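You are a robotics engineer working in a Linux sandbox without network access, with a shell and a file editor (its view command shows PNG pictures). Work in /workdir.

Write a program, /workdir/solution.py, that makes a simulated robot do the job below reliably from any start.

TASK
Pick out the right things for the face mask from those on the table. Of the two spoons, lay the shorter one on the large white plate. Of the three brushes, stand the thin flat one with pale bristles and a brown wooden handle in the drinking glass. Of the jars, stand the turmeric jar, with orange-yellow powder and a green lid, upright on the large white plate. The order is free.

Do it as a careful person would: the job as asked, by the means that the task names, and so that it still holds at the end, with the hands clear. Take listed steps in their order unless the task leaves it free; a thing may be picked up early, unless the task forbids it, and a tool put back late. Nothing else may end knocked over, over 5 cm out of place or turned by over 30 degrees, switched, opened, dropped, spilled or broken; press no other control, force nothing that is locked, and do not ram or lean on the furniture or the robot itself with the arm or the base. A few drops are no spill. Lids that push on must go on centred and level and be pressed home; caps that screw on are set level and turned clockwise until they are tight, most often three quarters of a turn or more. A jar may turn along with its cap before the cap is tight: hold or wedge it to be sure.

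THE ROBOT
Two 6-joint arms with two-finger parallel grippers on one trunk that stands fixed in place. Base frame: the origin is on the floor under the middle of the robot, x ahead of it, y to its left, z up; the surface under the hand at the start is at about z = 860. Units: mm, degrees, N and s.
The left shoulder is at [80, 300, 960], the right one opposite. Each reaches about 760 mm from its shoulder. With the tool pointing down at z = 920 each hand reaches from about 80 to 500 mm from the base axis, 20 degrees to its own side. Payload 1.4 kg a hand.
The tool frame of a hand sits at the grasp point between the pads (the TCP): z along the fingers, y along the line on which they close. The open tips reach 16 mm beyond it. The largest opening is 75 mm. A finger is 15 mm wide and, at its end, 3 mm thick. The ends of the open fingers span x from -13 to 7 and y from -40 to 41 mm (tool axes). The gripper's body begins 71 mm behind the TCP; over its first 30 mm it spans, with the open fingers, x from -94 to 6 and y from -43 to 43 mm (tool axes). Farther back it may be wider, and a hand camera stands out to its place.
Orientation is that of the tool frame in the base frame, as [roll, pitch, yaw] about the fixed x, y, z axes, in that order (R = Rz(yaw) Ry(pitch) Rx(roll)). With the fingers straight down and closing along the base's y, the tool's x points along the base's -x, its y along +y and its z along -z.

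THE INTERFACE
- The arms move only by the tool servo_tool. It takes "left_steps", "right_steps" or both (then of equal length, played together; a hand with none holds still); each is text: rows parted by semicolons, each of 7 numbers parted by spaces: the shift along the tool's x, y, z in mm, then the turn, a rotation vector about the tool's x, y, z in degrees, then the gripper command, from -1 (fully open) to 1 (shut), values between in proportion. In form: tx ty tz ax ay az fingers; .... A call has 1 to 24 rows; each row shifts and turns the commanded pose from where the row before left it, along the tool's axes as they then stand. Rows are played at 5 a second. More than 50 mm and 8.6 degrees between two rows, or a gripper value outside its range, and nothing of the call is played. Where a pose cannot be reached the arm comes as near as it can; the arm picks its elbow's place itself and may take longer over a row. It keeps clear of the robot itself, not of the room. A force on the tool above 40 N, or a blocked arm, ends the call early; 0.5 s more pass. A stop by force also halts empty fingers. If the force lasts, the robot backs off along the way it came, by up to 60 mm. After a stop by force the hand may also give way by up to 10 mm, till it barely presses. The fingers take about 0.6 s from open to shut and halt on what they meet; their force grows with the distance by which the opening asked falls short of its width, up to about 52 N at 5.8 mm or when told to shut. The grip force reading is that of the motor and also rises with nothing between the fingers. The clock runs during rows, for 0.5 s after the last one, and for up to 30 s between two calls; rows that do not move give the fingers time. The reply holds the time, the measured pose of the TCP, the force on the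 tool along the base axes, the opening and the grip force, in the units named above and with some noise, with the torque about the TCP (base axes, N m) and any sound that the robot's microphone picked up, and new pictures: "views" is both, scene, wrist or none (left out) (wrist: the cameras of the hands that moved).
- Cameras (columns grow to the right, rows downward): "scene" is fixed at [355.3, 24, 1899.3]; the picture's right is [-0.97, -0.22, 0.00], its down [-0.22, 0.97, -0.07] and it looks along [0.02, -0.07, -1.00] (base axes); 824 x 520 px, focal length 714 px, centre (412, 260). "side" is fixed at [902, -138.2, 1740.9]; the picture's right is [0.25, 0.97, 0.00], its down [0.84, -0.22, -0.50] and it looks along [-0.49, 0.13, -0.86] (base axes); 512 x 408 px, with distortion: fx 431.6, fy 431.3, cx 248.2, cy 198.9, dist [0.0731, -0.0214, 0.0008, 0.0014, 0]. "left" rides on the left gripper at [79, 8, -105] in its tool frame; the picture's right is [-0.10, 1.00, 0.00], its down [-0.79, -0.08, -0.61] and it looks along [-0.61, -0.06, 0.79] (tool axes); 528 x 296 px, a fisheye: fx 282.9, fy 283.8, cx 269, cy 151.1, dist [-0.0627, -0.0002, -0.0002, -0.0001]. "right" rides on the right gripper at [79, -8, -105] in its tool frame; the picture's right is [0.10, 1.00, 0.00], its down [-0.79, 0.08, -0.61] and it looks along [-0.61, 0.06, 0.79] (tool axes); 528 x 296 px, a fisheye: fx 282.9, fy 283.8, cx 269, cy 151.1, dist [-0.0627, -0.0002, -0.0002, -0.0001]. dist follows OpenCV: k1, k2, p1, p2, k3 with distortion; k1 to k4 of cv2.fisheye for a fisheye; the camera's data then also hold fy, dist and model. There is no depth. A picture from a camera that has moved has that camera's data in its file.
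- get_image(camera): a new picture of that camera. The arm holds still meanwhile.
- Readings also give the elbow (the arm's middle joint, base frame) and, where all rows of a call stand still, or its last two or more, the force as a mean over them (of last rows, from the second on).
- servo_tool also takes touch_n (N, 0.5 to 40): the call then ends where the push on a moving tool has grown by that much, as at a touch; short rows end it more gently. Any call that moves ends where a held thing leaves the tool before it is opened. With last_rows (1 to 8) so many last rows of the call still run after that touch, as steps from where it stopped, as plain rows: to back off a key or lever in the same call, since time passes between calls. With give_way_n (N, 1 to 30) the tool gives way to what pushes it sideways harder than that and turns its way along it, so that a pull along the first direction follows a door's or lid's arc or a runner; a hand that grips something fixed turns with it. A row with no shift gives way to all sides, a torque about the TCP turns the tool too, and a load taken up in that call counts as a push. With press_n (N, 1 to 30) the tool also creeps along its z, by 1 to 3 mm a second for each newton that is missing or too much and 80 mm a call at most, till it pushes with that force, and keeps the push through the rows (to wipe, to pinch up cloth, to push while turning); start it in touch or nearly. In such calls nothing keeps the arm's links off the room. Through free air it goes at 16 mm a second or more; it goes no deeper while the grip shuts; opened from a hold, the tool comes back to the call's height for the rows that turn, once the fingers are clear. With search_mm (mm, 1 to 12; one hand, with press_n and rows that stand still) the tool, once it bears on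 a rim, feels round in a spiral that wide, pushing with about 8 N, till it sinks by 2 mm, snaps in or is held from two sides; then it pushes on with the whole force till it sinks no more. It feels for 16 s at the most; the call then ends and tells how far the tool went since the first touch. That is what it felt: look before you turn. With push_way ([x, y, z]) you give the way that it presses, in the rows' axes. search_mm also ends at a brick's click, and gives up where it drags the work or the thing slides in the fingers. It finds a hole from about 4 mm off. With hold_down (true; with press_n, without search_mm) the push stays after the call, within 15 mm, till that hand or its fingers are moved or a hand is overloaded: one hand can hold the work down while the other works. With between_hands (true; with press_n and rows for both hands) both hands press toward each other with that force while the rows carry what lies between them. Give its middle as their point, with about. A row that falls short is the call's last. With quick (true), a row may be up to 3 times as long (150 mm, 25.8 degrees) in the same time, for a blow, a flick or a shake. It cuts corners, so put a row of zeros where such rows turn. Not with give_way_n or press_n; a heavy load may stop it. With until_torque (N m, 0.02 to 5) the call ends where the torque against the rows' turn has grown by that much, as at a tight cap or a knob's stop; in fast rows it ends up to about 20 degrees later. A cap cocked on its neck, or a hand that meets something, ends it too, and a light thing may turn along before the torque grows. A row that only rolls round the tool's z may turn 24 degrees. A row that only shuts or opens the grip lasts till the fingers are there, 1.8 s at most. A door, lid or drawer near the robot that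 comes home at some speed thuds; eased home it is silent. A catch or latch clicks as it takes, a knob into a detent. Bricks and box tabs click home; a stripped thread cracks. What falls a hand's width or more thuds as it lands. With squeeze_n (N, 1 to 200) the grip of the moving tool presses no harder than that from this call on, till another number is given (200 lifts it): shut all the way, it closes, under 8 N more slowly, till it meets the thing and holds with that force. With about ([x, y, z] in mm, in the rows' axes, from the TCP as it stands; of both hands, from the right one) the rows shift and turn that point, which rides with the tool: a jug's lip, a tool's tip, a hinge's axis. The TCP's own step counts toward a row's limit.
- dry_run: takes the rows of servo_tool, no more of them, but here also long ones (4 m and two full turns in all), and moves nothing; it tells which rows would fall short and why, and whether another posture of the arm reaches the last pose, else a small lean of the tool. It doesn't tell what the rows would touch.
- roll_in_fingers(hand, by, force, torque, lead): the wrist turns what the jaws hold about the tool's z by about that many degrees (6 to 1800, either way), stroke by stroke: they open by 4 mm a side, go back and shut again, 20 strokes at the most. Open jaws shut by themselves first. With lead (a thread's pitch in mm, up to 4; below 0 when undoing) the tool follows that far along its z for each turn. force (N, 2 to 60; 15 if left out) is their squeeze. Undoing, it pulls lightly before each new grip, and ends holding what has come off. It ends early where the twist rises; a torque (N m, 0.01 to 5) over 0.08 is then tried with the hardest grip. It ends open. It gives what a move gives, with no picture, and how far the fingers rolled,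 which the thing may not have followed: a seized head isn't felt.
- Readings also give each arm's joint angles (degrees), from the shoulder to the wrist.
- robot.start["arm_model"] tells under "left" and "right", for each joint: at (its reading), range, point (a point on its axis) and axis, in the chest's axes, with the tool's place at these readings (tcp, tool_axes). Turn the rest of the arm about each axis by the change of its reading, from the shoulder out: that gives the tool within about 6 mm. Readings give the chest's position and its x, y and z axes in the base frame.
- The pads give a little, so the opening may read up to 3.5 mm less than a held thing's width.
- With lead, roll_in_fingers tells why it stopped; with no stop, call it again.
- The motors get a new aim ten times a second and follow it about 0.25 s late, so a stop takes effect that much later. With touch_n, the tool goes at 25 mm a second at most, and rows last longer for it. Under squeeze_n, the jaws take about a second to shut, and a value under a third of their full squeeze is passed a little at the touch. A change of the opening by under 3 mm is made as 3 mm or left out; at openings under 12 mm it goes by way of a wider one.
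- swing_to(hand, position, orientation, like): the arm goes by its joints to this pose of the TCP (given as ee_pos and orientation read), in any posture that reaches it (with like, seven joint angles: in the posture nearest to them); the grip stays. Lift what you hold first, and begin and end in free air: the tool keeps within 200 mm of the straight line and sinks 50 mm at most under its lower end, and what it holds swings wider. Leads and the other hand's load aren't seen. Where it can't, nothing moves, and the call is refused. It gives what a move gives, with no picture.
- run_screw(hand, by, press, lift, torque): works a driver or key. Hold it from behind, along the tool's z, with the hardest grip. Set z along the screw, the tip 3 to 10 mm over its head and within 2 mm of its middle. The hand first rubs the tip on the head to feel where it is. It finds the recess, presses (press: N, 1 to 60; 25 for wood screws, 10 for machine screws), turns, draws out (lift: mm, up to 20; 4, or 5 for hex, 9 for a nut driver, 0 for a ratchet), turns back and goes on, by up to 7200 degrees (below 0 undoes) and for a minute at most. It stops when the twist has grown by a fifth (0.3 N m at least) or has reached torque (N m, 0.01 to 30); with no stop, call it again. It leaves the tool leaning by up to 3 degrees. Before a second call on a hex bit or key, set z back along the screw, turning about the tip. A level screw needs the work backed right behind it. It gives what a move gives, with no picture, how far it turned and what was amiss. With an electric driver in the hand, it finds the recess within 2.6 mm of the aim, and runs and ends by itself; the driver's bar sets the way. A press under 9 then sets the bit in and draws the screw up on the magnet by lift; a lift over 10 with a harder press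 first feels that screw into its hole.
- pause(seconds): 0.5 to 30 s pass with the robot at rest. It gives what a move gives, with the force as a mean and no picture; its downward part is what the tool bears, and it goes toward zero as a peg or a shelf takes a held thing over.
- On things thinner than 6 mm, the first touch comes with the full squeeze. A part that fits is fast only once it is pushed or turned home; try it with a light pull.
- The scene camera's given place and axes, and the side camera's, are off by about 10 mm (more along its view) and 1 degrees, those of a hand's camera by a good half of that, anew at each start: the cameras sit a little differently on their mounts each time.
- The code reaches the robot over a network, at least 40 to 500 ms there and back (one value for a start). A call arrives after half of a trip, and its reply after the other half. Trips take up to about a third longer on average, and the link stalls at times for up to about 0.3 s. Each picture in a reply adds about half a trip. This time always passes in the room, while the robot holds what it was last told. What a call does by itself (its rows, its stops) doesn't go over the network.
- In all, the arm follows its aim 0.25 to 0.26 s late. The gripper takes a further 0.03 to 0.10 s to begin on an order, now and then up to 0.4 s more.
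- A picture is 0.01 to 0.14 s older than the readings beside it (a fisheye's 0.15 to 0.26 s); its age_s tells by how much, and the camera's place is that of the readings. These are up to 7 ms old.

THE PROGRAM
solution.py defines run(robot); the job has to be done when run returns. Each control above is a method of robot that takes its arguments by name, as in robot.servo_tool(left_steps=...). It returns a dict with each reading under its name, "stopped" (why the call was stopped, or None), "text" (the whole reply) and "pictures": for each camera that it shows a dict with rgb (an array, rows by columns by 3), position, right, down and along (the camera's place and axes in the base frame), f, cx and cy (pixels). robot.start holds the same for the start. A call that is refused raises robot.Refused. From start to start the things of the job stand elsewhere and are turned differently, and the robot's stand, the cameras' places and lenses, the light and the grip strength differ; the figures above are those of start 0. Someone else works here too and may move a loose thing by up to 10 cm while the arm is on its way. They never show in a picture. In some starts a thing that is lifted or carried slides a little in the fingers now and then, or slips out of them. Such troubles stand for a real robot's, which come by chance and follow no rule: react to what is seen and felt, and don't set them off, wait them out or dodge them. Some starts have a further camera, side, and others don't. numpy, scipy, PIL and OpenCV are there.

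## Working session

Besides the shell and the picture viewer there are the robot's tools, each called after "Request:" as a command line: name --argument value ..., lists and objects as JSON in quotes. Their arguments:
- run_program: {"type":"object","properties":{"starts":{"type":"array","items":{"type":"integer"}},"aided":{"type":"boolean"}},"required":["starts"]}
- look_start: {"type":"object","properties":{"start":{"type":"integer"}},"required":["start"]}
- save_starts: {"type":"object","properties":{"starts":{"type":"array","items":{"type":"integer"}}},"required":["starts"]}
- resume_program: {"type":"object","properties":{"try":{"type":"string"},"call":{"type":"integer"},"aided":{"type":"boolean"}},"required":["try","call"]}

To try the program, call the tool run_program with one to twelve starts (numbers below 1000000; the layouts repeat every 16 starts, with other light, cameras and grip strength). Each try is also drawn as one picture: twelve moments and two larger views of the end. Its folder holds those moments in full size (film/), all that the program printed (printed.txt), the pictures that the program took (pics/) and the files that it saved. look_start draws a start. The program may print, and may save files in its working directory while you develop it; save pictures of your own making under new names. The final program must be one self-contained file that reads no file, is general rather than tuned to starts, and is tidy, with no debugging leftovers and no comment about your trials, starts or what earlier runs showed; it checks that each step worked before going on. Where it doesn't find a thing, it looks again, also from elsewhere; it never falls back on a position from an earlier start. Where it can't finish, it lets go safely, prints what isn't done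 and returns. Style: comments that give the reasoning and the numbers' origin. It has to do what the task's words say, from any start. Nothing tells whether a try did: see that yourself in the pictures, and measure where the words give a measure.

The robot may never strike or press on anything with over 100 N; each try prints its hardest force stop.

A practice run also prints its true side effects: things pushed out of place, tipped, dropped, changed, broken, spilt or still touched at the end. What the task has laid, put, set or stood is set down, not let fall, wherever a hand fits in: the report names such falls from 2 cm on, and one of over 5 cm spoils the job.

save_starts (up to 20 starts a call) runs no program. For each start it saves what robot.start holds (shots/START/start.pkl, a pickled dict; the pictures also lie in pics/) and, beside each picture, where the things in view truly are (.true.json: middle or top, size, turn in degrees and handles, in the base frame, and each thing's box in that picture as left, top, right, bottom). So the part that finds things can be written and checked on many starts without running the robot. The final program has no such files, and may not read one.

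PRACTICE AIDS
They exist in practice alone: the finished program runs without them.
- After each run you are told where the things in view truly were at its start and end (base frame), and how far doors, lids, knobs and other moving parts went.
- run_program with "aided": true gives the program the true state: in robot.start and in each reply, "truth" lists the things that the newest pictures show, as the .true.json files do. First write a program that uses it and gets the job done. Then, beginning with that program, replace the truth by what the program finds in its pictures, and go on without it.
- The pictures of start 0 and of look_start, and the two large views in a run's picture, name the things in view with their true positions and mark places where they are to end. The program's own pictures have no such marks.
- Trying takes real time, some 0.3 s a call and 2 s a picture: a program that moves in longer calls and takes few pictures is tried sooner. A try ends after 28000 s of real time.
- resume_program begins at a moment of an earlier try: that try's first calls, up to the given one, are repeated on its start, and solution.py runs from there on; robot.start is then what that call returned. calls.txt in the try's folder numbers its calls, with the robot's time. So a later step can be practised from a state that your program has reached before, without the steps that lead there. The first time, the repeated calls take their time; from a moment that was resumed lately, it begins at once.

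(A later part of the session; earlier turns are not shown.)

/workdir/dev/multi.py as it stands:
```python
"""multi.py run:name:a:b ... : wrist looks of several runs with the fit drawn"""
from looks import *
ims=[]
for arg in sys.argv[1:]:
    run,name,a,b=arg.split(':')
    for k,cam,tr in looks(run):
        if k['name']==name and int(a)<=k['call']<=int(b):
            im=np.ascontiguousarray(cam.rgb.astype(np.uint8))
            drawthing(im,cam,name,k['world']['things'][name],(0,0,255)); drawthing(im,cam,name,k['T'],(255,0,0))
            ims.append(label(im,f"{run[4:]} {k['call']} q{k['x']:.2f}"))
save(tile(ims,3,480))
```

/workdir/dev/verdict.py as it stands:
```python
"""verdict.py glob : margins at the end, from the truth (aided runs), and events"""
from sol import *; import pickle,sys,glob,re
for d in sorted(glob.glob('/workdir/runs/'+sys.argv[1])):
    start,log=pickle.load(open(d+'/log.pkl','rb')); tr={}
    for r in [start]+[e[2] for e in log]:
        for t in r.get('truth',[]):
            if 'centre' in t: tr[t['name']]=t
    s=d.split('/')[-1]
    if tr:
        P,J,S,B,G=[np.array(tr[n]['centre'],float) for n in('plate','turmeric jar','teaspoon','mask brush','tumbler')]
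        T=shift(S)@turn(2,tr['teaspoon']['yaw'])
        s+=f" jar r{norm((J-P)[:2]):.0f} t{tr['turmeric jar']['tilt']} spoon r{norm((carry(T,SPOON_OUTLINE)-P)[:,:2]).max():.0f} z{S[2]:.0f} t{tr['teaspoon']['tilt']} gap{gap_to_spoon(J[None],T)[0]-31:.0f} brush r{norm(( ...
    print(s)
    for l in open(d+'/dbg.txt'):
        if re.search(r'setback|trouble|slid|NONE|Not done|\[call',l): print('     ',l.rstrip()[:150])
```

Request:
run_program --starts '[54,55,56,57,58,59,60,61,62,63,64,65]' --aided true

```text
start 54: the program ran to its end; ended at 172 s after 119 calls; force stops 0; side effects: none; picture: runs/022_start54/film.png
truly, at the start (base frame, mm): mask brush middle [383.0, -338.0, 864.0], turned -15.0 degrees; tumbler middle [427.0, -116.0, 906.0], turned -166.0 degrees; turmeric jar middle [386.0, -248.0, 906.0], turned -7.0 degrees; plate middle [612.0, -13.0, 871.0], turned 6.0 degrees; teaspoon middle [449.0, 163.0, 867.0], turned -13.0 degrees; makeup brush middle [520.0, -400.0, 876.0], turned 0.0 degrees; lid middle [386.0, -248.0, 949.0], turned -7.0 degrees; green clay jar middle [700.0, -250.0, 906.0], turned -90.0 degrees; lid middle [700.0, -250.0, 949.0], turned -90.0 degrees; small glass bowl middle [640.0, 250.0, 884.0], turned -90.0 degrees; tea strainer middle [630.0, 450.0, 884.0], turned 75.0 degrees; makeup brush middle [740.0, -430.0, 876.0], turned 0.0 degrees; spoon middle [740.0, -30.0, 869.0], turned -90.0 degrees; kitchen scale middle [680.0, -610.0, 869.0], turned -94.0 degrees; cucumber half middle [850.0, -244.0, 879.0], turned -90.0 degrees; kitchen scale tare button middle [590.0, -659.0, 879.0], slid to -0.0 (shut 0.0, open 2.0)
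truly, at the end (base frame, mm): mask brush middle [447.0, -110.0, 938.0], turned 23.0 degrees; tumbler middle [427.0, -116.0, 906.0], turned -166.0 degrees; turmeric jar middle [572.0, -23.0, 912.0], turned -67.0 degrees; plate middle [612.0, -13.0, 871.0], turned 6.0 degrees; teaspoon middle [631.0, -28.0, 873.0], turned -93.0 degrees; makeup brush middle [520.0, -400.0, 876.0], turned 0.0 degrees; kitchen scale tare button middle [590.0, -659.0, 879.0], slid to -0.0 (shut 0.0, open 2.0); tea strainer middle [630.0, 450.0, 884.0], turned 75.0 degrees; sponge middle [630.0, 620.0, 876.0]
truly, parts that move: kitchen scale tare button slides from 0 (shut) to 2 (open) mm: -0 at the start, -0 to -0 on the way, -0 at the end

start 55: the program ran to its end; ended at 626 s after 354 calls; force stops 0; side effects: plate was pushed out of place; picture: runs/022_start55/film.png
truly, at the start (base frame, mm): mask brush middle [612.0, -102.0, 864.0], turned -32.0 degrees; tumbler middle [590.0, 10.0, 906.0], turned -90.0 degrees; turmeric jar middle [444.0, 89.0, 906.0], turned 92.0 degrees; plate middle [667.0, 189.0, 871.0], turned -175.0 degrees; teaspoon middle [416.0, 329.0, 867.0], turned -63.0 degrees; makeup brush middle [570.0, -200.0, 876.0], turned 0.0 degrees; lid middle [444.0, 89.0, 949.0], turned 92.0 degrees; kitchen scale tare button middle [640.0, -459.0, 879.0], slid to -0.0 (shut 0.0, open 2.0); kitchen scale middle [730.0, -410.0, 869.0], turned -94.0 degrees; small glass bowl middle [690.0, 450.0, 884.0], turned -90.0 degrees; makeup brush middle [790.0, -230.0, 876.0], turned 0.0 degrees; green clay jar middle [750.0, -50.0, 906.0], turned -90.0 degrees; lid middle [750.0, -50.0, 949.0], turned -90.0 degrees
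truly, at the end (base frame, mm): mask brush middle [616.0, -92.0, 864.0], turned -36.0 degrees; tumbler middle [590.0, 10.0, 906.0], turned -90.0 degrees; turmeric jar middle [698.0, 210.0, 912.0], turned 84.0 degrees; plate middle [733.0, 202.0, 871.0], turned 176.0 degrees; teaspoon middle [774.0, 199.0, 873.0], turned -97.0 degrees; kitchen scale tare button middle [640.0, -459.0, 879.0], slid to -0.0 (shut 0.0, open 2.0)
truly, parts that move: kitchen scale tare button slides from 0 (shut) to 2 (open) mm: -0 at the start, -0 to -0 on the way, -0 at the end

start 56: the program ran to its end; ended at 259 s after 173 calls; force stops 0; side effects: none; picture: runs/022_start56/film.png
truly, at the start (base frame, mm): mask brush middle [511.0, -111.0, 864.0], turned 79.0 degrees; tumbler middle [684.0, -123.0, 906.0], turned 75.0 degrees; turmeric jar middle [482.0, 54.0, 906.0], turned 152.0 degrees; plate middle [676.0, 151.0, 871.0], turned -9.0 degrees; teaspoon middle [455.0, 251.0, 867.0], turned 93.0 degrees; makeup brush middle [620.0, -250.0, 876.0], turned 0.0 degrees; lid middle [482.0, 54.0, 949.0], turned 152.0 degrees; small glass bowl middle [740.0, 400.0, 884.0], turned -90.0 degrees; kitchen scale tare button middle [690.0, -509.0, 879.0], slid to -0.0 (shut 0.0, open 2.0); kitchen scale middle [780.0, -460.0, 869.0], turned -94.0 degrees; green clay jar middle [800.0, -100.0, 906.0], turned -90.0 degrees
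truly, at the end (base frame, mm): mask brush middle [704.0, -127.0, 938.0], turned -10.0 degrees; tumbler middle [684.0, -123.0, 906.0], turned 75.0 degrees; turmeric jar middle [643.0, 165.0, 912.0], turned 159.0 degrees; plate middle [676.0, 151.0, 871.0], turned -9.0 degrees; teaspoon middle [710.0, 155.0, 873.0], turned -96.0 degrees
truly, parts that move: kitchen scale tare button slides from 0 (shut) to 2 (open) mm: -0 at the start, -0 to -0 on the way, -0 at the end

start 57: the program ran to its end; ended at 252 s after 169 calls; force stops 0; side effects: none; picture: runs/022_start57/film.png
truly, at the start (base frame, mm): mask brush middle [449.0, -232.0, 864.0], turned -83.0 degrees; tumbler middle [669.0, -104.0, 906.0], turned -34.0 degrees; turmeric jar middle [514.0, -84.0, 906.0], turned 157.0 degrees; plate middle [720.0, 99.0, 871.0], turned -13.0 degrees; teaspoon middle [462.0, 135.0, 867.0], turned -61.0 degrees; lid middle [514.0, -84.0, 949.0], turned 157.0 degrees; makeup brush middle [620.0, -300.0, 876.0], turned 0.0 degrees; small glass bowl middle [740.0, 350.0, 884.0], turned -90.0 degrees; kitchen scale tare button middle [690.0, -559.0, 879.0], slid to -0.0 (shut 0.0, open 2.0); green clay jar middle [800.0, -150.0, 906.0], turned -90.0 degrees; lid middle [800.0, -150.0, 949.0], turned -90.0 degrees; kitchen scale middle [780.0, -510.0, 869.0], turned -94.0 degrees; tea strainer middle [730.0, 550.0, 884.0], turned 75.0 degrees
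truly, at the end (base frame, mm): mask brush middle [690.0, -108.0, 938.0], turned -1.0 degrees; tumbler middle [669.0, -104.0, 906.0], turned -33.0 degrees; turmeric jar middle [671.0, 147.0, 913.0], turned 174.0 degrees; plate middle [719.0, 100.0, 871.0], turned -13.0 degrees; teaspoon middle [726.0, 104.0, 873.0], turned 30.0 degrees
truly, parts that move: kitchen scale tare button slides from 0 (shut) to 2 (open) mm: -0 at the start, -0 to -0 on the way, -0 at the end

start 58: the program ran to its end; ended at 202 s after 131 calls; force stops 0; side effects: none; picture: runs/022_start58/film.png
truly, at the start (base frame, mm): mask brush middle [459.0, -315.0, 864.0], turned 49.0 degrees; tumbler middle [588.0, -220.0, 906.0], turned 114.0 degrees; turmeric jar middle [440.0, -102.0, 906.0], turned 87.0 degrees; plate middle [651.0, -4.0, 871.0], turned 8.0 degrees; teaspoon middle [432.0, 97.0, 867.0], turned 121.0 degrees; small glass bowl middle [740.0, 200.0, 884.0], turned -90.0 degrees; tea strainer middle [730.0, 400.0, 884.0], turned 75.0 degrees; makeup brush middle [620.0, -450.0, 876.0], turned 0.0 degrees; lid middle [440.0, -102.0, 949.0], turned 87.0 degrees; kitchen scale tare button middle [690.0, -709.0, 879.0], slid to -0.0 (shut 0.0, open 2.0); sponge middle [730.0, 570.0, 876.0]
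truly, at the end (base frame, mm): mask brush middle [608.0, -215.0, 938.0], turned 18.0 degrees; tumbler middle [588.0, -220.0, 906.0], turned 114.0 degrees; turmeric jar middle [626.0, 22.0, 912.0], turned 107.0 degrees; plate middle [651.0, -4.0, 871.0], turned 8.0 degrees; teaspoon middle [659.0, -43.0, 873.0], turned -159.0 degrees; makeup brush middle [620.0, -450.0, 876.0], turned 0.0 degrees
truly, parts that move: kitchen scale tare button slides from 0 (shut) to 2 (open) mm: -0 at the start, -0 to -0 on the way, -0 at the end

start 59: the program ran to its end; ended at 208 s after 133 calls; force stops 0; side effects: none; picture: runs/022_start59/film.png
truly, at the start (base frame, mm): mask brush middle [393.0, -193.0, 864.0], turned 50.0 degrees; tumbler middle [581.0, -8.0, 906.0], turned -122.0 degrees; turmeric jar middle [462.0, -41.0, 906.0], turned -60.0 degrees; plate middle [651.0, 207.0, 871.0], turned 98.0 degrees; teaspoon middle [372.0, 249.0, 867.0], turned 66.0 degrees; makeup brush middle [570.0, -200.0, 876.0], turned 0.0 degrees; lid middle [462.0, -41.0, 949.0], turned -60.0 degrees; kitchen scale tare button middle [640.0, -459.0, 879.0], slid to -0.0 (shut 0.0, open 2.0); small glass bowl middle [690.0, 450.0, 884.0], turned -90.0 degrees; kitchen scale middle [730.0, -410.0, 869.0], turned -94.0 degrees; spoon middle [790.0, 170.0, 869.0], turned -90.0 degrees; makeup brush middle [790.0, -230.0, 876.0], turned 0.0 degrees; green clay jar middle [750.0, -50.0, 906.0], turned -90.0 degrees; lid middle [750.0, -50.0, 949.0], turned -90.0 degrees
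truly, at the end (base frame, mm): mask brush middle [593.0, 8.0, 937.0], turned 54.0 degrees; tumbler middle [581.0, -8.0, 906.0], turned -122.0 degrees; turmeric jar middle [601.0, 214.0, 912.0], turned -69.0 degrees; plate middle [651.0, 207.0, 871.0], turned 98.0 degrees; teaspoon middle [671.0, 215.0, 873.0], turned -90.0 degrees; kitchen scale tare button middle [640.0, -459.0, 879.0], slid to -0.0 (shut 0.0, open 2.0)
truly, parts that move: kitchen scale tare button slides from 0 (shut) to 2 (open) mm: -0 at the start, -0 to -0 on the way, -0 at the end

start 60: the program ran to its end; ended at 174 s after 116 calls; force stops 0; side effects: none; picture: runs/022_start60/film.png
truly, at the start (base frame, mm): mask brush middle [417.0, -284.0, 864.0], turned 4.0 degrees; tumbler middle [471.0, -168.0, 906.0], turned 36.0 degrees; turmeric jar middle [416.0, -32.0, 906.0], turned -153.0 degrees; plate middle [632.0, 53.0, 871.0], turned -165.0 degrees; teaspoon middle [355.0, 235.0, 867.0], turned 115.0 degrees; small glass bowl middle [640.0, 300.0, 884.0], turned -90.0 degrees; makeup brush middle [520.0, -350.0, 876.0], turned 0.0 degrees; tea strainer middle [630.0, 500.0, 884.0], turned 75.0 degrees; lid middle [416.0, -32.0, 949.0], turned -153.0 degrees; kitchen scale middle [680.0, -560.0, 869.0], turned -94.0 degrees; large glass bowl middle [800.0, 335.0, 895.0], turned -90.0 degrees; sponge middle [630.0, 670.0, 876.0]
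truly, at the end (base frame, mm): mask brush middle [489.0, -159.0, 938.0], turned 20.0 degrees; tumbler middle [471.0, -168.0, 906.0], turned 36.0 degrees; turmeric jar middle [610.0, 70.0, 912.0], turned -143.0 degrees; plate middle [632.0, 53.0, 871.0], turned -165.0 degrees; teaspoon middle [671.0, 33.0, 873.0], turned -120.0 degrees; makeup brush middle [520.0, -350.0, 876.0], turned 0.0 degrees; tea strainer middle [630.0, 500.0, 884.0], turned 75.0 degrees; sponge middle [630.0, 670.0, 876.0]; kitchen scale middle [680.0, -560.0, 869.0], turned -94.0 degrees
truly, parts that move: kitchen scale tare button slides from 0 (shut) to 2 (open) mm: -0 at the start, -0 to -0 on the way, -0 at the end

start 61: the program ran to its end; ended at 288 s after 186 calls; force stops 0; side effects: none; picture: runs/022_start61/film.png
truly, at the start (base frame, mm): mask brush middle [419.0, -196.0, 864.0], turned -156.0 degrees; tumbler middle [632.0, -211.0, 906.0], turned 83.0 degrees; turmeric jar middle [463.0, 34.0, 906.0], turned -82.0 degrees; plate middle [681.0, 105.0, 871.0], turned 6.0 degrees; teaspoon middle [483.0, 163.0, 867.0], turned -88.0 degrees; makeup brush middle [570.0, -300.0, 876.0], turned 0.0 degrees; lid middle [463.0, 34.0, 949.0], turned -82.0 degrees; small glass bowl middle [690.0, 350.0, 884.0], turned -90.0 degrees; kitchen scale tare button middle [640.0, -559.0, 879.0], slid to -0.0 (shut 0.0, open 2.0); green clay jar middle [750.0, -150.0, 906.0], turned -90.0 degrees; lid middle [750.0, -150.0, 949.0], turned -90.0 degrees; kitchen scale middle [730.0, -510.0, 869.0], turned -94.0 degrees; tea strainer middle [680.0, 550.0, 884.0], turned 75.0 degrees; makeup brush middle [790.0, -330.0, 876.0], turned 0.0 degrees
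truly, at the end (base frame, mm): mask brush middle [652.0, -207.0, 938.0], turned 22.0 degrees; tumbler middle [632.0, -211.0, 906.0], turned 84.0 degrees; turmeric jar middle [643.0, 115.0, 912.0], turned -72.0 degrees; plate middle [681.0, 105.0, 871.0], turned 5.0 degrees; teaspoon middle [711.0, 101.0, 873.0], turned -95.0 degrees; kitchen scale tare button middle [640.0, -559.0, 879.0], slid to -0.0 (shut 0.0, open 2.0); makeup brush middle [570.0, -300.0, 876.0], turned 0.0 degrees
truly, parts that move: kitchen scale tare button slides from 0 (shut) to 2 (open) mm: -0 at the start, -0 to -0 on the way, -0 at the end

start 62: the program ran to its end; ended at 197 s after 125 calls; force stops 0; side effects: none; picture: runs/022_start62/film.png
truly, at the start (base frame, mm): mask brush middle [406.0, -195.0, 864.0], turned 58.0 degrees; tumbler middle [643.0, -137.0, 906.0], turned -148.0 degrees; turmeric jar middle [507.0, -98.0, 906.0], turned -5.0 degrees; plate middle [655.0, 141.0, 871.0], turned 5.0 degrees; teaspoon middle [454.0, 136.0, 867.0], turned -117.0 degrees; makeup brush middle [570.0, -300.0, 876.0], turned 0.0 degrees; lid middle [507.0, -98.0, 949.0], turned -5.0 degrees; small glass bowl middle [690.0, 350.0, 884.0], turned -90.0 degrees; kitchen scale tare button middle [640.0, -559.0, 879.0], slid to -0.0 (shut 0.0, open 2.0); green clay jar middle [750.0, -150.0, 906.0], turned -90.0 degrees; lid middle [750.0, -150.0, 949.0], turned -90.0 degrees; kitchen scale middle [730.0, -510.0, 869.0], turned -94.0 degrees; tea strainer middle [680.0, 550.0, 884.0], turned 75.0 degrees; makeup brush middle [790.0, -330.0, 876.0], turned 0.0 degrees
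truly, at the end (base frame, mm): mask brush middle [656.0, -122.0, 937.0], turned 54.0 degrees; tumbler middle [643.0, -137.0, 906.0], turned -148.0 degrees; turmeric jar middle [624.0, 120.0, 912.0], turned 15.0 degrees; plate middle [655.0, 141.0, 871.0], turned 5.0 degrees; teaspoon middle [680.0, 159.0, 873.0], turned 118.0 degrees; kitchen scale tare button middle [640.0, -559.0, 879.0], slid to -0.0 (shut 0.0, open 2.0); makeup brush middle [570.0, -300.0, 876.0], turned 0.0 degrees
truly, parts that move: kitchen scale tare button slides from 0 (shut) to 2 (open) mm: -0 at the start, -0 to -0 on the way, -0 at the end

start 63: the program ran to its end; ended at 242 s after 162 calls; force stops 0; side effects: none; picture: runs/022_start63/film.png
truly, at the start (base frame, mm): mask brush middle [508.0, -208.0, 864.0], turned 175.0 degrees; tumbler middle [689.0, -102.0, 906.0], turned 147.0 degrees; turmeric jar middle [432.0, 11.0, 906.0], turned -120.0 degrees; plate middle [709.0, 130.0, 871.0], turned 40.0 degrees; teaspoon middle [479.0, 308.0, 867.0], turned 82.0 degrees; makeup brush middle [620.0, -300.0, 876.0], turned 0.0 degrees; lid middle [432.0, 11.0, 949.0], turned -120.0 degrees; small glass bowl middle [740.0, 350.0, 884.0], turned -90.0 degrees; kitchen scale tare button middle [690.0, -559.0, 879.0], slid to -0.0 (shut 0.0, open 2.0); green clay jar middle [800.0, -150.0, 906.0], turned -90.0 degrees; lid middle [800.0, -150.0, 949.0], turned -90.0 degrees; tea strainer middle [730.0, 550.0, 884.0], turned 75.0 degrees; kitchen scale middle [780.0, -510.0, 869.0], turned -94.0 degrees
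truly, at the end (base frame, mm): mask brush middle [709.0, -106.0, 938.0], turned -22.0 degrees; tumbler middle [689.0, -102.0, 906.0], turned 147.0 degrees; turmeric jar middle [672.0, 141.0, 912.0], turned -79.0 degrees; plate middle [709.0, 130.0, 871.0], turned 40.0 degrees; teaspoon middle [729.0, 110.0, 873.0], turned 49.0 degrees
truly, parts that move: kitchen scale tare button slides from 0 (shut) to 2 (open) mm: -0 at the start, -0 to -0 on the way, -0 at the end

start 64: the program ran to its end; ended at 276 s after 143 calls; force stops 0; side effects: none; picture: runs/022_start64/film.png
truly, at the start (base frame, mm): mask brush middle [340.0, -202.0, 864.0], turned -86.0 degrees; tumbler middle [549.0, -157.0, 906.0], turned 27.0 degrees; turmeric jar middle [421.0, -173.0, 906.0], turned 81.0 degrees; plate middle [611.0, 80.0, 871.0], turned -56.0 degrees; teaspoon middle [353.0, 154.0, 867.0], turned 149.0 degrees; lid middle [421.0, -173.0, 949.0], turned 81.0 degrees; makeup brush middle [520.0, -350.0, 876.0], turned 0.0 degrees; small glass bowl middle [640.0, 300.0, 884.0], turned -90.0 degrees; green clay jar middle [700.0, -200.0, 906.0], turned -90.0 degrees; lid middle [700.0, -200.0, 949.0], turned -90.0 degrees; tea strainer middle [630.0, 500.0, 884.0], turned 75.0 degrees; kitchen scale tare button middle [590.0, -609.0, 879.0], slid to -0.0 (shut 0.0, open 2.0); makeup brush middle [740.0, -380.0, 876.0], turned 0.0 degrees; kitchen scale middle [680.0, -560.0, 869.0], turned -94.0 degrees; large glass bowl middle [800.0, 335.0, 895.0], turned -90.0 degrees; sponge middle [630.0, 670.0, 876.0]
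truly, at the end (base frame, mm): mask brush middle [567.0, -147.0, 938.0], turned 33.0 degrees; tumbler middle [549.0, -157.0, 906.0], turned 27.0 degrees; turmeric jar middle [569.0, 85.0, 912.0], turned 111.0 degrees; plate middle [611.0, 80.0, 871.0], turned -56.0 degrees; teaspoon middle [637.0, 76.0, 873.0], turned -97.0 degrees; makeup brush middle [520.0, -350.0, 876.0], turned 0.0 degrees; kitchen scale tare button middle [590.0, -609.0, 879.0], slid to -0.0 (shut 0.0, open 2.0); tea strainer middle [630.0, 500.0, 884.0], turned 75.0 degrees; sponge middle [630.0, 670.0, 876.0]
truly, parts that move: kitchen scale tare button slides from 0 (shut) to 2 (open) mm: -0 at the start, -0 to -0 on the way, -0 at the end

start 65: the program ran to its end; ended at 253 s after 170 calls; force stops 0; side effects: none; picture: runs/022_start65/film.png
truly, at the start (base frame, mm): mask brush middle [491.0, -67.0, 864.0], turned 178.0 degrees; tumbler middle [581.0, 17.0, 906.0], turned 58.0 degrees; turmeric jar middle [450.0, 63.0, 906.0], turned -117.0 degrees; plate middle [743.0, 246.0, 871.0], turned -103.0 degrees; teaspoon middle [441.0, 211.0, 867.0], turned -40.0 degrees; lid middle [450.0, 63.0, 949.0], turned -117.0 degrees; makeup brush middle [620.0, -200.0, 876.0], turned 0.0 degrees; kitchen scale tare button middle [690.0, -459.0, 879.0], slid to -0.0 (shut 0.0, open 2.0); small glass bowl middle [740.0, 450.0, 884.0], turned -90.0 degrees; kitchen scale middle [780.0, -410.0, 869.0], turned -94.0 degrees
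truly, at the end (base frame, mm): mask brush middle [598.0, 29.0, 937.0], turned 28.0 degrees; tumbler middle [581.0, 17.0, 906.0], turned 58.0 degrees; turmeric jar middle [702.0, 254.0, 912.0], turned -58.0 degrees; plate middle [743.0, 246.0, 871.0], turned -103.0 degrees; teaspoon middle [759.0, 212.0, 873.0], turned 46.0 degrees
truly, parts that move: kitchen scale tare button slides from 0 (shut) to 2 (open) mm: -0 at the start, -0 to -0 on the way, -0 at the end
```

```bash
cd /workdir/dev; python3 verdict.py '022_*' | cut -c1-130 | grep -v "^ " ; grep -v "note" ../runs/022_start55/dbg.txt | cut -c1-165 | head -90
```

```text
022_start54 jar r41 t0 spoon r84 z873 t18 gap23 brush r21 z938
022_start55 jar r36 t0 spoon r83 z873 t5 gap40 brush r105 z864
022_start56 jar r36 t0 spoon r84 z873 t18 gap32 brush r20 z938
022_start57 jar r67 t1 spoon r76 z873 t5 gap29 brush r21 z938
022_start58 jar r36 t0 spoon r84 z873 t13 gap33 brush r21 z938
022_start59 jar r50 t0 spoon r81 z873 t13 gap33 brush r20 z937
022_start60 jar r28 t0 spoon r84 z873 t13 gap35 brush r20 z938
022_start61 jar r39 t0 spoon r76 z873 t18 gap33 brush r20 z938
022_start62 jar r37 t0 spoon r78 z873 t18 gap32 brush r20 z937
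022_start63 jar r39 t0 spoon r77 z873 t5 gap27 brush r20 z938
022_start64 jar r42 t0 spoon r74 z873 t18 gap33 brush r21 z938
022_start65 jar r42 t0 spoon r90 z873 t18 gap34 brush r21 z937
  5 t10 survey p[669. 194.] g[593.  15.] j[446.  95.] s[419. 332.] b[615. -96.]
  5 t10 plan spoon left cost 0.21 lean 10 direct
  7 t17 locate spoon q1.00 [417.5 329.4 860. ] y-66 d[-1.9 -2.5  0. ] TRUE [416. 329. 867.] y-63 t0
  9 t19 locate spoon q0.75 [418.2 330.8 860. ] y-67 d[0.7 1.3 0. ] TRUE [416. 329. 867.] y-63 t0
 20 t33 locate spoon q0.88 [417.1 335.7 860.4] y-66 d[-1.2  5.2  0.4] TRUE [416. 329. 867.] y-63 t0
 20 t33 off spoon [ 2.8  0.5 -0. ]
 20 t33 offset spoon [-2.  2.  0.]
 22 t39 grip spoon 5.3 F13.4 offset [-1.7  1.7]
 27 t48 goal plate q0.67 [667. 196. 860.] y0 d[-0.4  0.1  0. ] TRUE [667. 189. 871.] y-175 t0
 33 t56 down spoon True rest [708.3 191.3 872.6] y-96 miss [ 4.  -1.   7.9] op 5.3 TRUE [705. 190. 878.] y-89 t35
 34 t56 goal plate q0.61 [667.  194.5 860. ] y0 d[-0.4 -1.4  0. ] TRUE [667. 189. 871.] y-175 t0
 40 t69 survey p[668. 196.] g[592.  17.] j[443.  98.] sD[709. 199.] b[613. -94.]
 40 t69 plan jar left cost 0.04 lean 46 direct
 42 t75 locate jar q1.64 [451.2  82.3 859.2] y0 d[  8.  -15.5  -0.8] TRUE [444.  89. 906.] y92 t0
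 45 t79 locate jar q1.67 [450.6  86.  860.9] y0 d[-0.6  3.7  1.8] TRUE [444.  89. 906.] y92 t0
 48 t84 locate jar q1.77 [446.8  89.1 862.7] y0 d[-3.8  3.2  1.7] TRUE [444.  89. 906.] y92 t0
 48 t84 off jar [ 3.5 -3.2 -2.5]
 48 t84 offset jar [ 2. -7.  0.]
 49 t88 grip jar 60.8 F56.6 offset [ 0.2 -2.6]
 58 t103 slid jar 0 at [622.7 198.5 941.8] op 48.8
 58 t103 setback jar the jar has slid down in the fingers at [622.7 198.5 941.8] op 48.8
 73 t125 survey p[734. 203.] g[593.  12.] j[587. 203.] sD[775. 203.] b[615. -98.]
 73 t125 plan jar left cost 0.12 lean 54 direct
 75 t130 locate jar q1.60 [591.2 189.6 855.7] y0 d[  4.3 -13.4  -4.3] TRUE [586. 197. 906.] y84 t0
 78 t136 locate jar q1.63 [591.8 195.6 861. ] y0 d[0.6 6.  5.3] TRUE [586. 197. 906.] y84 t0
 81 t140 locate jar q1.50 [590.4 198.1 861.2] y0 d[-1.4  2.4  0.1] TRUE [586. 197. 906.] y84 t0
 81 t140 off jar [ 1.1 -1.1 -0.5]
 81 t140 offset jar [ 4. -8.  0.]
 82 t144 grip jar 61.0 F55.6 offset [ 1.3 -4.2]
 92 t158 goal plate q0.75 [736.1 203.2 860. ] y0 d[0.7 1.5 0. ] TRUE [733. 202. 871.] y176 t0
102 t171 down jar True rest [695.4 209.8 866. ] y0 miss [ 5.  -0.3  3.5] op 61.0 TRUE [697. 210. 913.] y83 t2
103 t171 goal plate q0.72 [736.6 202.2 860. ] y0 d[1.2 0.5 0. ] TRUE [733. 202. 871.] y176 t0
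109 t184 survey p[735. 203.] g[595.  11.] jD[700. 215.] sD[777. 201.] b[ 615. -100.]
109 t184 plan brush right cost 0.62 lean 33 STAGED
111 t191 locate brush q0.82 [ 595.  -102.4  860. ] y-35 d[-20.2  -2.9   0. ] TRUE [ 612. -102.  864.] y-32 t0
113 t194 locate brush q0.73 [ 607.4 -101.2  860. ] y-33 d[7.8 1.3 0. ] TRUE [ 612. -102.  864.] y-32 t0
125 t208 locate brush q0.66 [592.4 -94.1 862. ] y-34 d[-10.4   5.5   2. ] TRUE [ 612. -102.  864.] y-32 t0
125 t208 off brush [11.8  2.   0. ]
125 t208 offset brush [-21.   1.   0.]
127 t213 setback brush stopped in row 3 (right hand): the held thing left the tool; the commanded pose is now the measured one at [ 610.7 -104.7  885.2] op 0.0
131 t222 survey p[729. 203.] g[587.  11.] jD[693. 215.] sD[770. 201.] b[612. -98.]
131 t222 plan brush right cost 0.62 lean 33 STAGED
133 t230 locate brush q0.86 [606.6 -99.8 860. ] y-35 d[-5.2 -1.4  0. ] TRUE [ 615. -100.  864.] y-31 t0
136 t235 locate brush q0.73 [609.7 -98.9 860. ] y-33 d[2.3 0.8 0. ] TRUE [ 615. -100.  864.] y-31 t0
147 t248 locate brush q0.66 [595.2 -91.7 862.4] y-34 d[-13.3   6.6   2.4] TRUE [ 615. -100.  864.] y-31 t0
147 t248 off brush [14.9  2.   0. ]
160 t264 locate brush q0.60 [590.9 -89.6 862.3] y-34 d[-4.3  2.1 -0.1] TRUE [ 615. -100.  864.] y-31 t0
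160 t264 off brush [6. 1. 0.]
160 t264 offset brush [-26.   4.   0.]
162 t270 grip brush 0.0 F42.7 offset [-14.6  -0.6]
163 t272 setback brush the fingers have missed the brush at [601.5 -97.1 878.1] op 32.0
167 t281 survey p[719. 207.] g[578.  14.] jD[684. 218.] sD[761. 205.] b[606. -92.]
167 t281 plan brush right cost 0.62 lean 29 STAGED
169 t288 locate brush q0.87 [603.3 -99.4 860. ] y-35 d[-2.7 -7.4  0. ] TRUE [618. -97. 864.] y-30 t0
172 t292 locate brush q0.74 [612.1 -96.1 860. ] y-32 d[8.  3.2 0. ] TRUE [618. -97. 864.] y-30 t0
182 t305 locate brush q0.69 [602.6 -91.7 862.7] y-34 d[-5.4  3.   2.7] TRUE [618. -97. 864.] y-30 t0
182 t305 off brush [6.2 1.8 0. ]
182 t305 offset brush [-18.  -0.   0.]
184 t311 grip brush 0.0 F43.3 offset [-21.9   1.8]
185 t313 setback brush the fingers have missed the brush at [ 613.2 -100.5  880.2] op 32.0
189 t322 survey p[712. 209.] g[571.  17.] jD[676. 220.] sD[754. 207.] b[599. -89.]
189 t322 plan brush right cost 0.60 lean 29 STAGED
191 t329 locate brush q0.86 [607.7 -96.1 860. ] y-35 d[ 8.3 -7.4  0. ] TRUE [619. -96. 864.] y-31 t0
193 t332 locate brush q0.73 [613.9 -95.5 860. ] y-32 d[7.5 0.7 0. ] TRUE [619. -96. 864.] y-31 t0
204 t346 locate brush q0.70 [606.6 -93.3 862.3] y-34 d[-3.3  0.6  2.3] TRUE [619. -96. 864.] y-31 t0
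204 t346 off brush [3.2 1.5 0. ]
204 t346 offset brush [-15.  -3.   0.]
206 t352 grip brush 0.0 F43.0 offset [-19.6   0.4]
207 t354 setback brush the fingers have missed the brush at [ 612.9 -100.4  877.6] op 32.0
211 t363 survey p[714. 208.] g[574.  15.] jD[678. 221.] sD[756. 205.] b[609. -79.]
211 t363 plan brush right cost 0.70 lean 29 STAGED
213 t370 locate brush q0.79 [608.  -89.2 860. ] y-30 d[-0.9 -9.8  0. ] TRUE [626. -86. 864.] y-27 t0
217 t376 locate brush q0.77 [620.2 -85.9 860. ] y-28 d[12.   3.3  0. ] TRUE [626. -86. 864.] y-27 t0
227 t389 locate brush q0.73 [610.6 -83.  862.7] y-29 d[-2.7  1.1  2.7] TRUE [626. -86. 864.] y-27 t0
227 t389 off brush [ 1.9 -0.4 -0. ]
227 t389 offset brush [-18.  -3.   0.]
229 t395 grip brush 0.0 F43.3 offset [-16.9  -2.1]
230 t396 setback brush the fingers have missed the brush at [617.1 -90.3 877.5] op 32.0
234 t405 survey p[717. 205.] g[577.  12.] jD[680. 216.] sD[759. 202.] b[613. -82.]
234 t405 plan brush right cost 0.72 lean 33 STAGED
236 t412 locate brush q0.86 [612.8 -87.1 860. ] y-30 d[ 0. -5.  0.] TRUE [627. -86. 864.] y-26 t0
239 t417 locate brush q0.73 [620.5 -85.1 860. ] y-27 d[7.6 2.  0. ] TRUE [627. -86. 864.] y-26 t0
250 t431 locate brush q0.66 [604.2 -80.3 862.4] y-29 d[-11.8   3.4   2.4] TRUE [627. -86. 864.] y-26 t0
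250 t431 off brush [11.8  2.8 -0. ]
250 t431 offset brush [-25.  -0.   0.]
252 t437 grip brush 0.0 F42.9 offset [-19.3  -2.1]
253 t438 setback brush the fingers have missed the brush at [619.6 -88.7 877.6] op 32.0
257 t447 survey p[715. 206.] g[574.  12.] jD[678. 216.] sD[756. 203.] b[615. -75.]
257 t447 plan brush right cost 0.86 lean 38 STAGED
259 t455 locate brush q0.79 [613.2 -82.3 860. ] y-30 d[-1.5 -7.5  0. ] TRUE [632. -79. 864.] y-27 t0
```

```bash
cd /workdir/dev; cat calls.py | head -30; python3 calls.py 022_start55 50 72 "turmeric jar" | cut -c1-200
```

```text
"""calls.py RUN a b : calls numbered as in dbg.txt"""
import sys,pickle,numpy as np
np.set_printoptions(suppress=True,precision=1)
start,log=pickle.load(open(f'/workdir/runs/{sys.argv[1]}/log.pkl','rb')); a,b=int(sys.argv[2]),int(sys.argv[3]); c=0
want=sys.argv[4] if len(sys.argv)>4 else None
for n,k,r in log:
    if n=='tag':
        if a<=c<=b: print('   TAG',k['tag'],k['name'])
        continue
    c+=1
    if not a<=c<=b: continue
    tr=' '.join(f"T{t['centre']} y{t['yaw']:.0f} t{t['tilt']}" for t in r.get('truth',[]) if want and want in t['name'])
    if n!='servo_tool': print(c,n,k,tr); continue
    s='left' if 'left_steps' in k else 'right'; rows=np.array([[float(v) for v in x.split()] for x in k[s+'_steps'].split(';')])
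    print(c,s[0],f"t{r['t']:.1f} n{len(rows)} d{rows[:,:3].sum(0)} g{rows[-1,6]:.2f} pos{np.array(r[s+'_ee_pos'])} F{np.array(r[s+'_ft_force'])} op {r[s+'_opening']} {r[s+'_gripper_force']}",(r['stopped'] or '')[:50],tr)
50 l t89.9 n6 d[-15.6   1.1 -33.3] g1.00 pos[436.5  90.2 929. ] F[ 1.9 -0.6  0.3] op 58.7 55.4  T[426.0, 93.0, 907.0] y90 t3
51 l t91.5 n4 d[-11.5  -4.2  -7.3] g1.00 pos[437.7  86.6 939.6] F[-0.6  1.2 -3.7] op 58.7 55.2  T[427.0, 89.0, 918.0] y90 t3
52 l t93.2 n4 d[-22.7  15.4  20.9] g1.00 pos[465.2  98.3 946.4] F[-4.4  2.2 -2.9] op 58.7 55.6  T[453.0, 99.0, 926.0] y88 t4
53 l t94.8 n4 d[-18.9  21.7  24.8] g1.00 pos[495.1 119.  939.8] F[-6.9  3.  -3.3] op 58.7 55.9  T[482.0, 120.0, 920.0] y87 t4
54 l t96.4 n4 d[-21.5  26.4  16.4] g1.00 pos[525.9 142.1 944.8] F[-5.4  2.5 -3.2] op 58.7 55.0  T[513.0, 142.0, 925.0] y85 t3
55 l t98.0 n4 d[-16.3  29.5  16.6] g1.00 pos[545.7 164.3 941.1] F[ 0.  -2.5 -1.3] op 58.6 55.0  T[532.0, 164.0, 921.0] y82 t5
56 l t99.6 n4 d[-25.6  19.9  18.5] g1.00 pos[578.1 179.5 940.7] F[-8.5  1.4 -4.7] op 58.0 51.4  T[563.0, 180.0, 921.0] y83 t9
57 l t101.1 n4 d[-25.   21.9  18.6] g1.00 pos[611.2 196.6 944.6] F[-8.9  0.8 -3.3] op 57.9 51.2  T[596.0, 197.0, 925.0] y82 t9
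58 l t103.0 n3 d[ 0.2  2.6 12. ] g1.00 pos[622.7 198.5 941.8] F[-3.8 -0.3 -2.1] op 48.8 54.1  T[597.0, 199.0, 916.0] y85 t16
   TAG slid jar
   TAG setback jar
59 l t104.2 n2 d[2.5 0.  2.4] g1.00 pos[625.1 198.3 941.3] F[-9.5 -0.1 -3.8] op 48.8 54.4  T[599.0, 199.0, 917.0] y84 t18
60 l t105.4 n2 d[ 3.4 -0.1  1.6] g1.00 pos[624.9 198.3 940.9] F[ 0.3 -1.3  0.4] op 48.8 54.2  T[599.0, 199.0, 916.0] y84 t19
61 l t106.6 n2 d[ 3.3 -0.1  1.7] g1.00 pos[623.9 198.7 935.9] F[ 4.7 -0.8  3.2] op 48.8 55.1  T[597.0, 199.0, 911.0] y84 t19
62 l t107.8 n2 d[ 2.9 -0.2  2.1] g1.00 pos[623.8 198.7 935.8] F[ 4.9 -1.8  3.5] op 48.8 54.2  T[597.0, 199.0, 911.0] y84 t19
63 l t108.9 n2 d[ 2.8 -0.2  2.2] g1.00 pos[623.2 198.5 935.8] F[ 3.7 -0.2  4. ] op 48.8 54.5  T[597.0, 199.0, 911.0] y84 t18
64 l t110.1 n2 d[ 2.6 -0.   2.4] g1.00 pos[623.2 198.6 935.7] F[ 5.5 -1.3  6.1] op 48.8 54.1  T[597.0, 199.0, 911.0] y84 t18
65 l t111.3 n2 d[ 2.6 -0.1  2.4] g1.00 pos[623.2 198.7 935.5] F[ 5.1 -0.8  5.8] op 48.8 54.5  T[597.0, 199.0, 911.0] y84 t18
66 l t112.4 n2 d[ 2.6 -0.1  2.4] g1.00 pos[623.1 198.7 935.3] F[-3.1 -0.2  6.3] op 48.8 54.6  T[597.0, 199.0, 911.0] y84 t18
67 l t113.6 n2 d[ 2.5 -0.1  2.4] g1.00 pos[625.2 198.1 935.6] F[ 1.6 -0.3  6.3] op 48.8 54.1  T[599.0, 199.0, 911.0] y84 t17
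68 l t115.0 n3 d[ -3.8  -2.8 -14.4] g1.00 pos[624.7 197.9 936.5] F[ 1.6 -0.3  0.9] op 48.8 54.4  T[599.0, 199.0, 911.0] y84 t17
69 l t117.0 n5 d[0. 0. 0.] g-1.00 pos[624.7 197.9 936.4] F[ 0.6  0.1 -0.4] op 74.8 0.0  T[586.0, 197.0, 906.0] y84 t0
70 l t118.6 n4 d[-8.  -0.1 -9. ] g-1.00 pos[624.3 198.  947.5] F[-3.8  0.  -1.3] op 74.8 0.1  T[586.0, 197.0, 906.0] y84 t0
71 l t121.0 n8 d[ -8.   -0.1 -74. ] g-1.00 pos[ 585.2  205.3 1004.2] F[ 2.8 -0.1  1.3] op 74.8 0.0  T[586.0, 197.0, 906.0] y84 t0
72 l t124.8 n15 d[ 180.5  378.2 -176.3] g-1.00 pos[ 259.4  520.4 1039.6] F[ 2.   0.2 -0.4] op 74.8 0.0  T[586.0, 197.0, 906.0] y84 t0
```

```bash
cd /workdir/dev; python3 calls.py 022_start55 114 127 "mask brush" | cut -c1-200; python3 calls.py 022_start55 180 185 "mask brush" | cut -c1-200; python3 multi.py 022_start55:brush:111:182
```

```text
114 r t196.4 n5 d[ 3.4  6.9 25.4] g0.15 pos[ 605.6 -103.9  897. ] F[2.8 2.  1.3] op 31.8 0.0  T[612.0, -102.0, 864.0] y-32 t0
115 r t197.7 n2 d[ 1.5 -1.9  2.7] g0.15 pos[ 607.2 -104.2  895.1] F[1.5 0.3 2.4] op 31.8 0.0  T[612.0, -102.0, 864.0] y-32 t0
116 r t198.8 n2 d[ 2.2 -2.2  2.1] g0.15 pos[ 604.5 -105.3  889.4] F[0.8 1.1 0.9] op 31.8 0.0  T[612.0, -102.0, 864.0] y-32 t0
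117 r t200.0 n2 d[ 1.6 -0.9  3. ] g0.15 pos[ 605.6 -105.1  888.4] F[0.7 0.7 0. ] op 31.8 0.1  T[612.0, -102.0, 864.0] y-32 t0
118 r t201.2 n2 d[ 2.  -1.3  2.6] g0.15 pos[ 605.4 -105.8  885. ] F[0.8 0.1 1.2] op 31.8 0.1  T[612.0, -102.0, 864.0] y-32 t0
119 r t202.4 n2 d[ 2.1 -0.9  2.6] g0.15 pos[ 605.4 -105.8  883.5] F[-0.3  0.2  1.9] op 31.8 0.1  T[612.0, -102.0, 864.0] y-32 t0
120 r t203.5 n2 d[ 2.1 -0.9  2.6] g0.15 pos[ 605.3 -105.6  880.3] F[0.6 0.3 1.9] op 31.8 0.0  T[612.0, -102.0, 864.0] y-32 t0
121 r t204.7 n2 d[ 2.  -1.   2.7] g0.15 pos[ 606.  -105.6  878. ] F[0.1 0.2 1. ] op 31.8 0.1  T[612.0, -102.0, 864.0] y-32 t0
122 r t205.8 n2 d[ 2.3 -1.2  2.4] g0.15 pos[ 605.5 -105.4  875.3] F[0.  1.  3.3] op 31.8 0.1  T[612.0, -102.0, 864.0] y-32 t0
123 r t207.0 n2 d[ 2.  -1.1  2.6] g0.15 pos[ 605.6 -105.7  875.1] F[3.5 1.2 5.6] op 31.8 0.1  T[612.0, -102.0, 864.0] y-32 t0
124 r t208.2 n2 d[ 2.2 -1.   2.6] g0.15 pos[ 605.3 -105.2  875. ] F[3.3 1.7 6.3] op 31.9 0.8  T[612.0, -102.0, 864.0] y-32 t0
125 get_image {'camera': 'right'} T[612.0, -102.0, 864.0] y-32 t0
   TAG locate brush
   TAG off brush
   TAG offset brush
126 r t212.1 n3 d[ -8.6   5.6 -10.9] g0.15 pos[ 605.  -104.5  875.8] F[2.7 0.5 2. ] op 31.8 0.5  T[612.0, -102.0, 864.0] y-32 t0
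127 r t213.3 n7 d[0. 0. 0.] g1.00 pos[ 610.7 -104.7  885.2] F[2.2 1.7 2. ] op 0.0 42.8 stopped in row 3 (right hand): the held thing left T[615.0, -100.0, 864.0] y-31 t0
   TAG setback brush
180 r t303.5 n2 d[ 1.5 -0.4  3.2] g0.15 pos[ 611.1 -100.9  877.5] F[-1.1 -1.1  1.2] op 31.8 0.0  T[618.0, -97.0, 864.0] y-30 t0
181 r t304.6 n2 d[ 1.7 -1.1  2.8] g0.15 pos[ 611.1 -100.5  876.4] F[-0.1  0.5  3. ] op 31.9 0.2  T[618.0, -97.0, 864.0] y-30 t0
182 get_image {'camera': 'right'} T[618.0, -97.0, 864.0] y-30 t0
   TAG locate brush
   TAG off brush
   TAG offset brush
183 r t308.3 n3 d[-4.1  2.8 -7. ] g0.15 pos[ 611.3 -100.5  876.6] F[-4.  -3.5 -1.2] op 31.8 0.1  T[618.0, -97.0, 864.0] y-30 t0
184 r t310.8 n7 d[0. 0. 0.] g1.00 pos[614.5 -99.8 881.3] F[-0.6 -0.8  1.3] op 0.0 43.3  T[619.0, -96.0, 864.0] y-31 t0
   TAG grip brush
185 r t312.7 n4 d[0. 0. 0.] g0.15 pos[ 613.2 -100.5  880.2] F[-5.  -2.5  0.3] op 32.0 0.0  T[619.0, -96.0, 864.0] y-31 t0
   TAG setback brush
```

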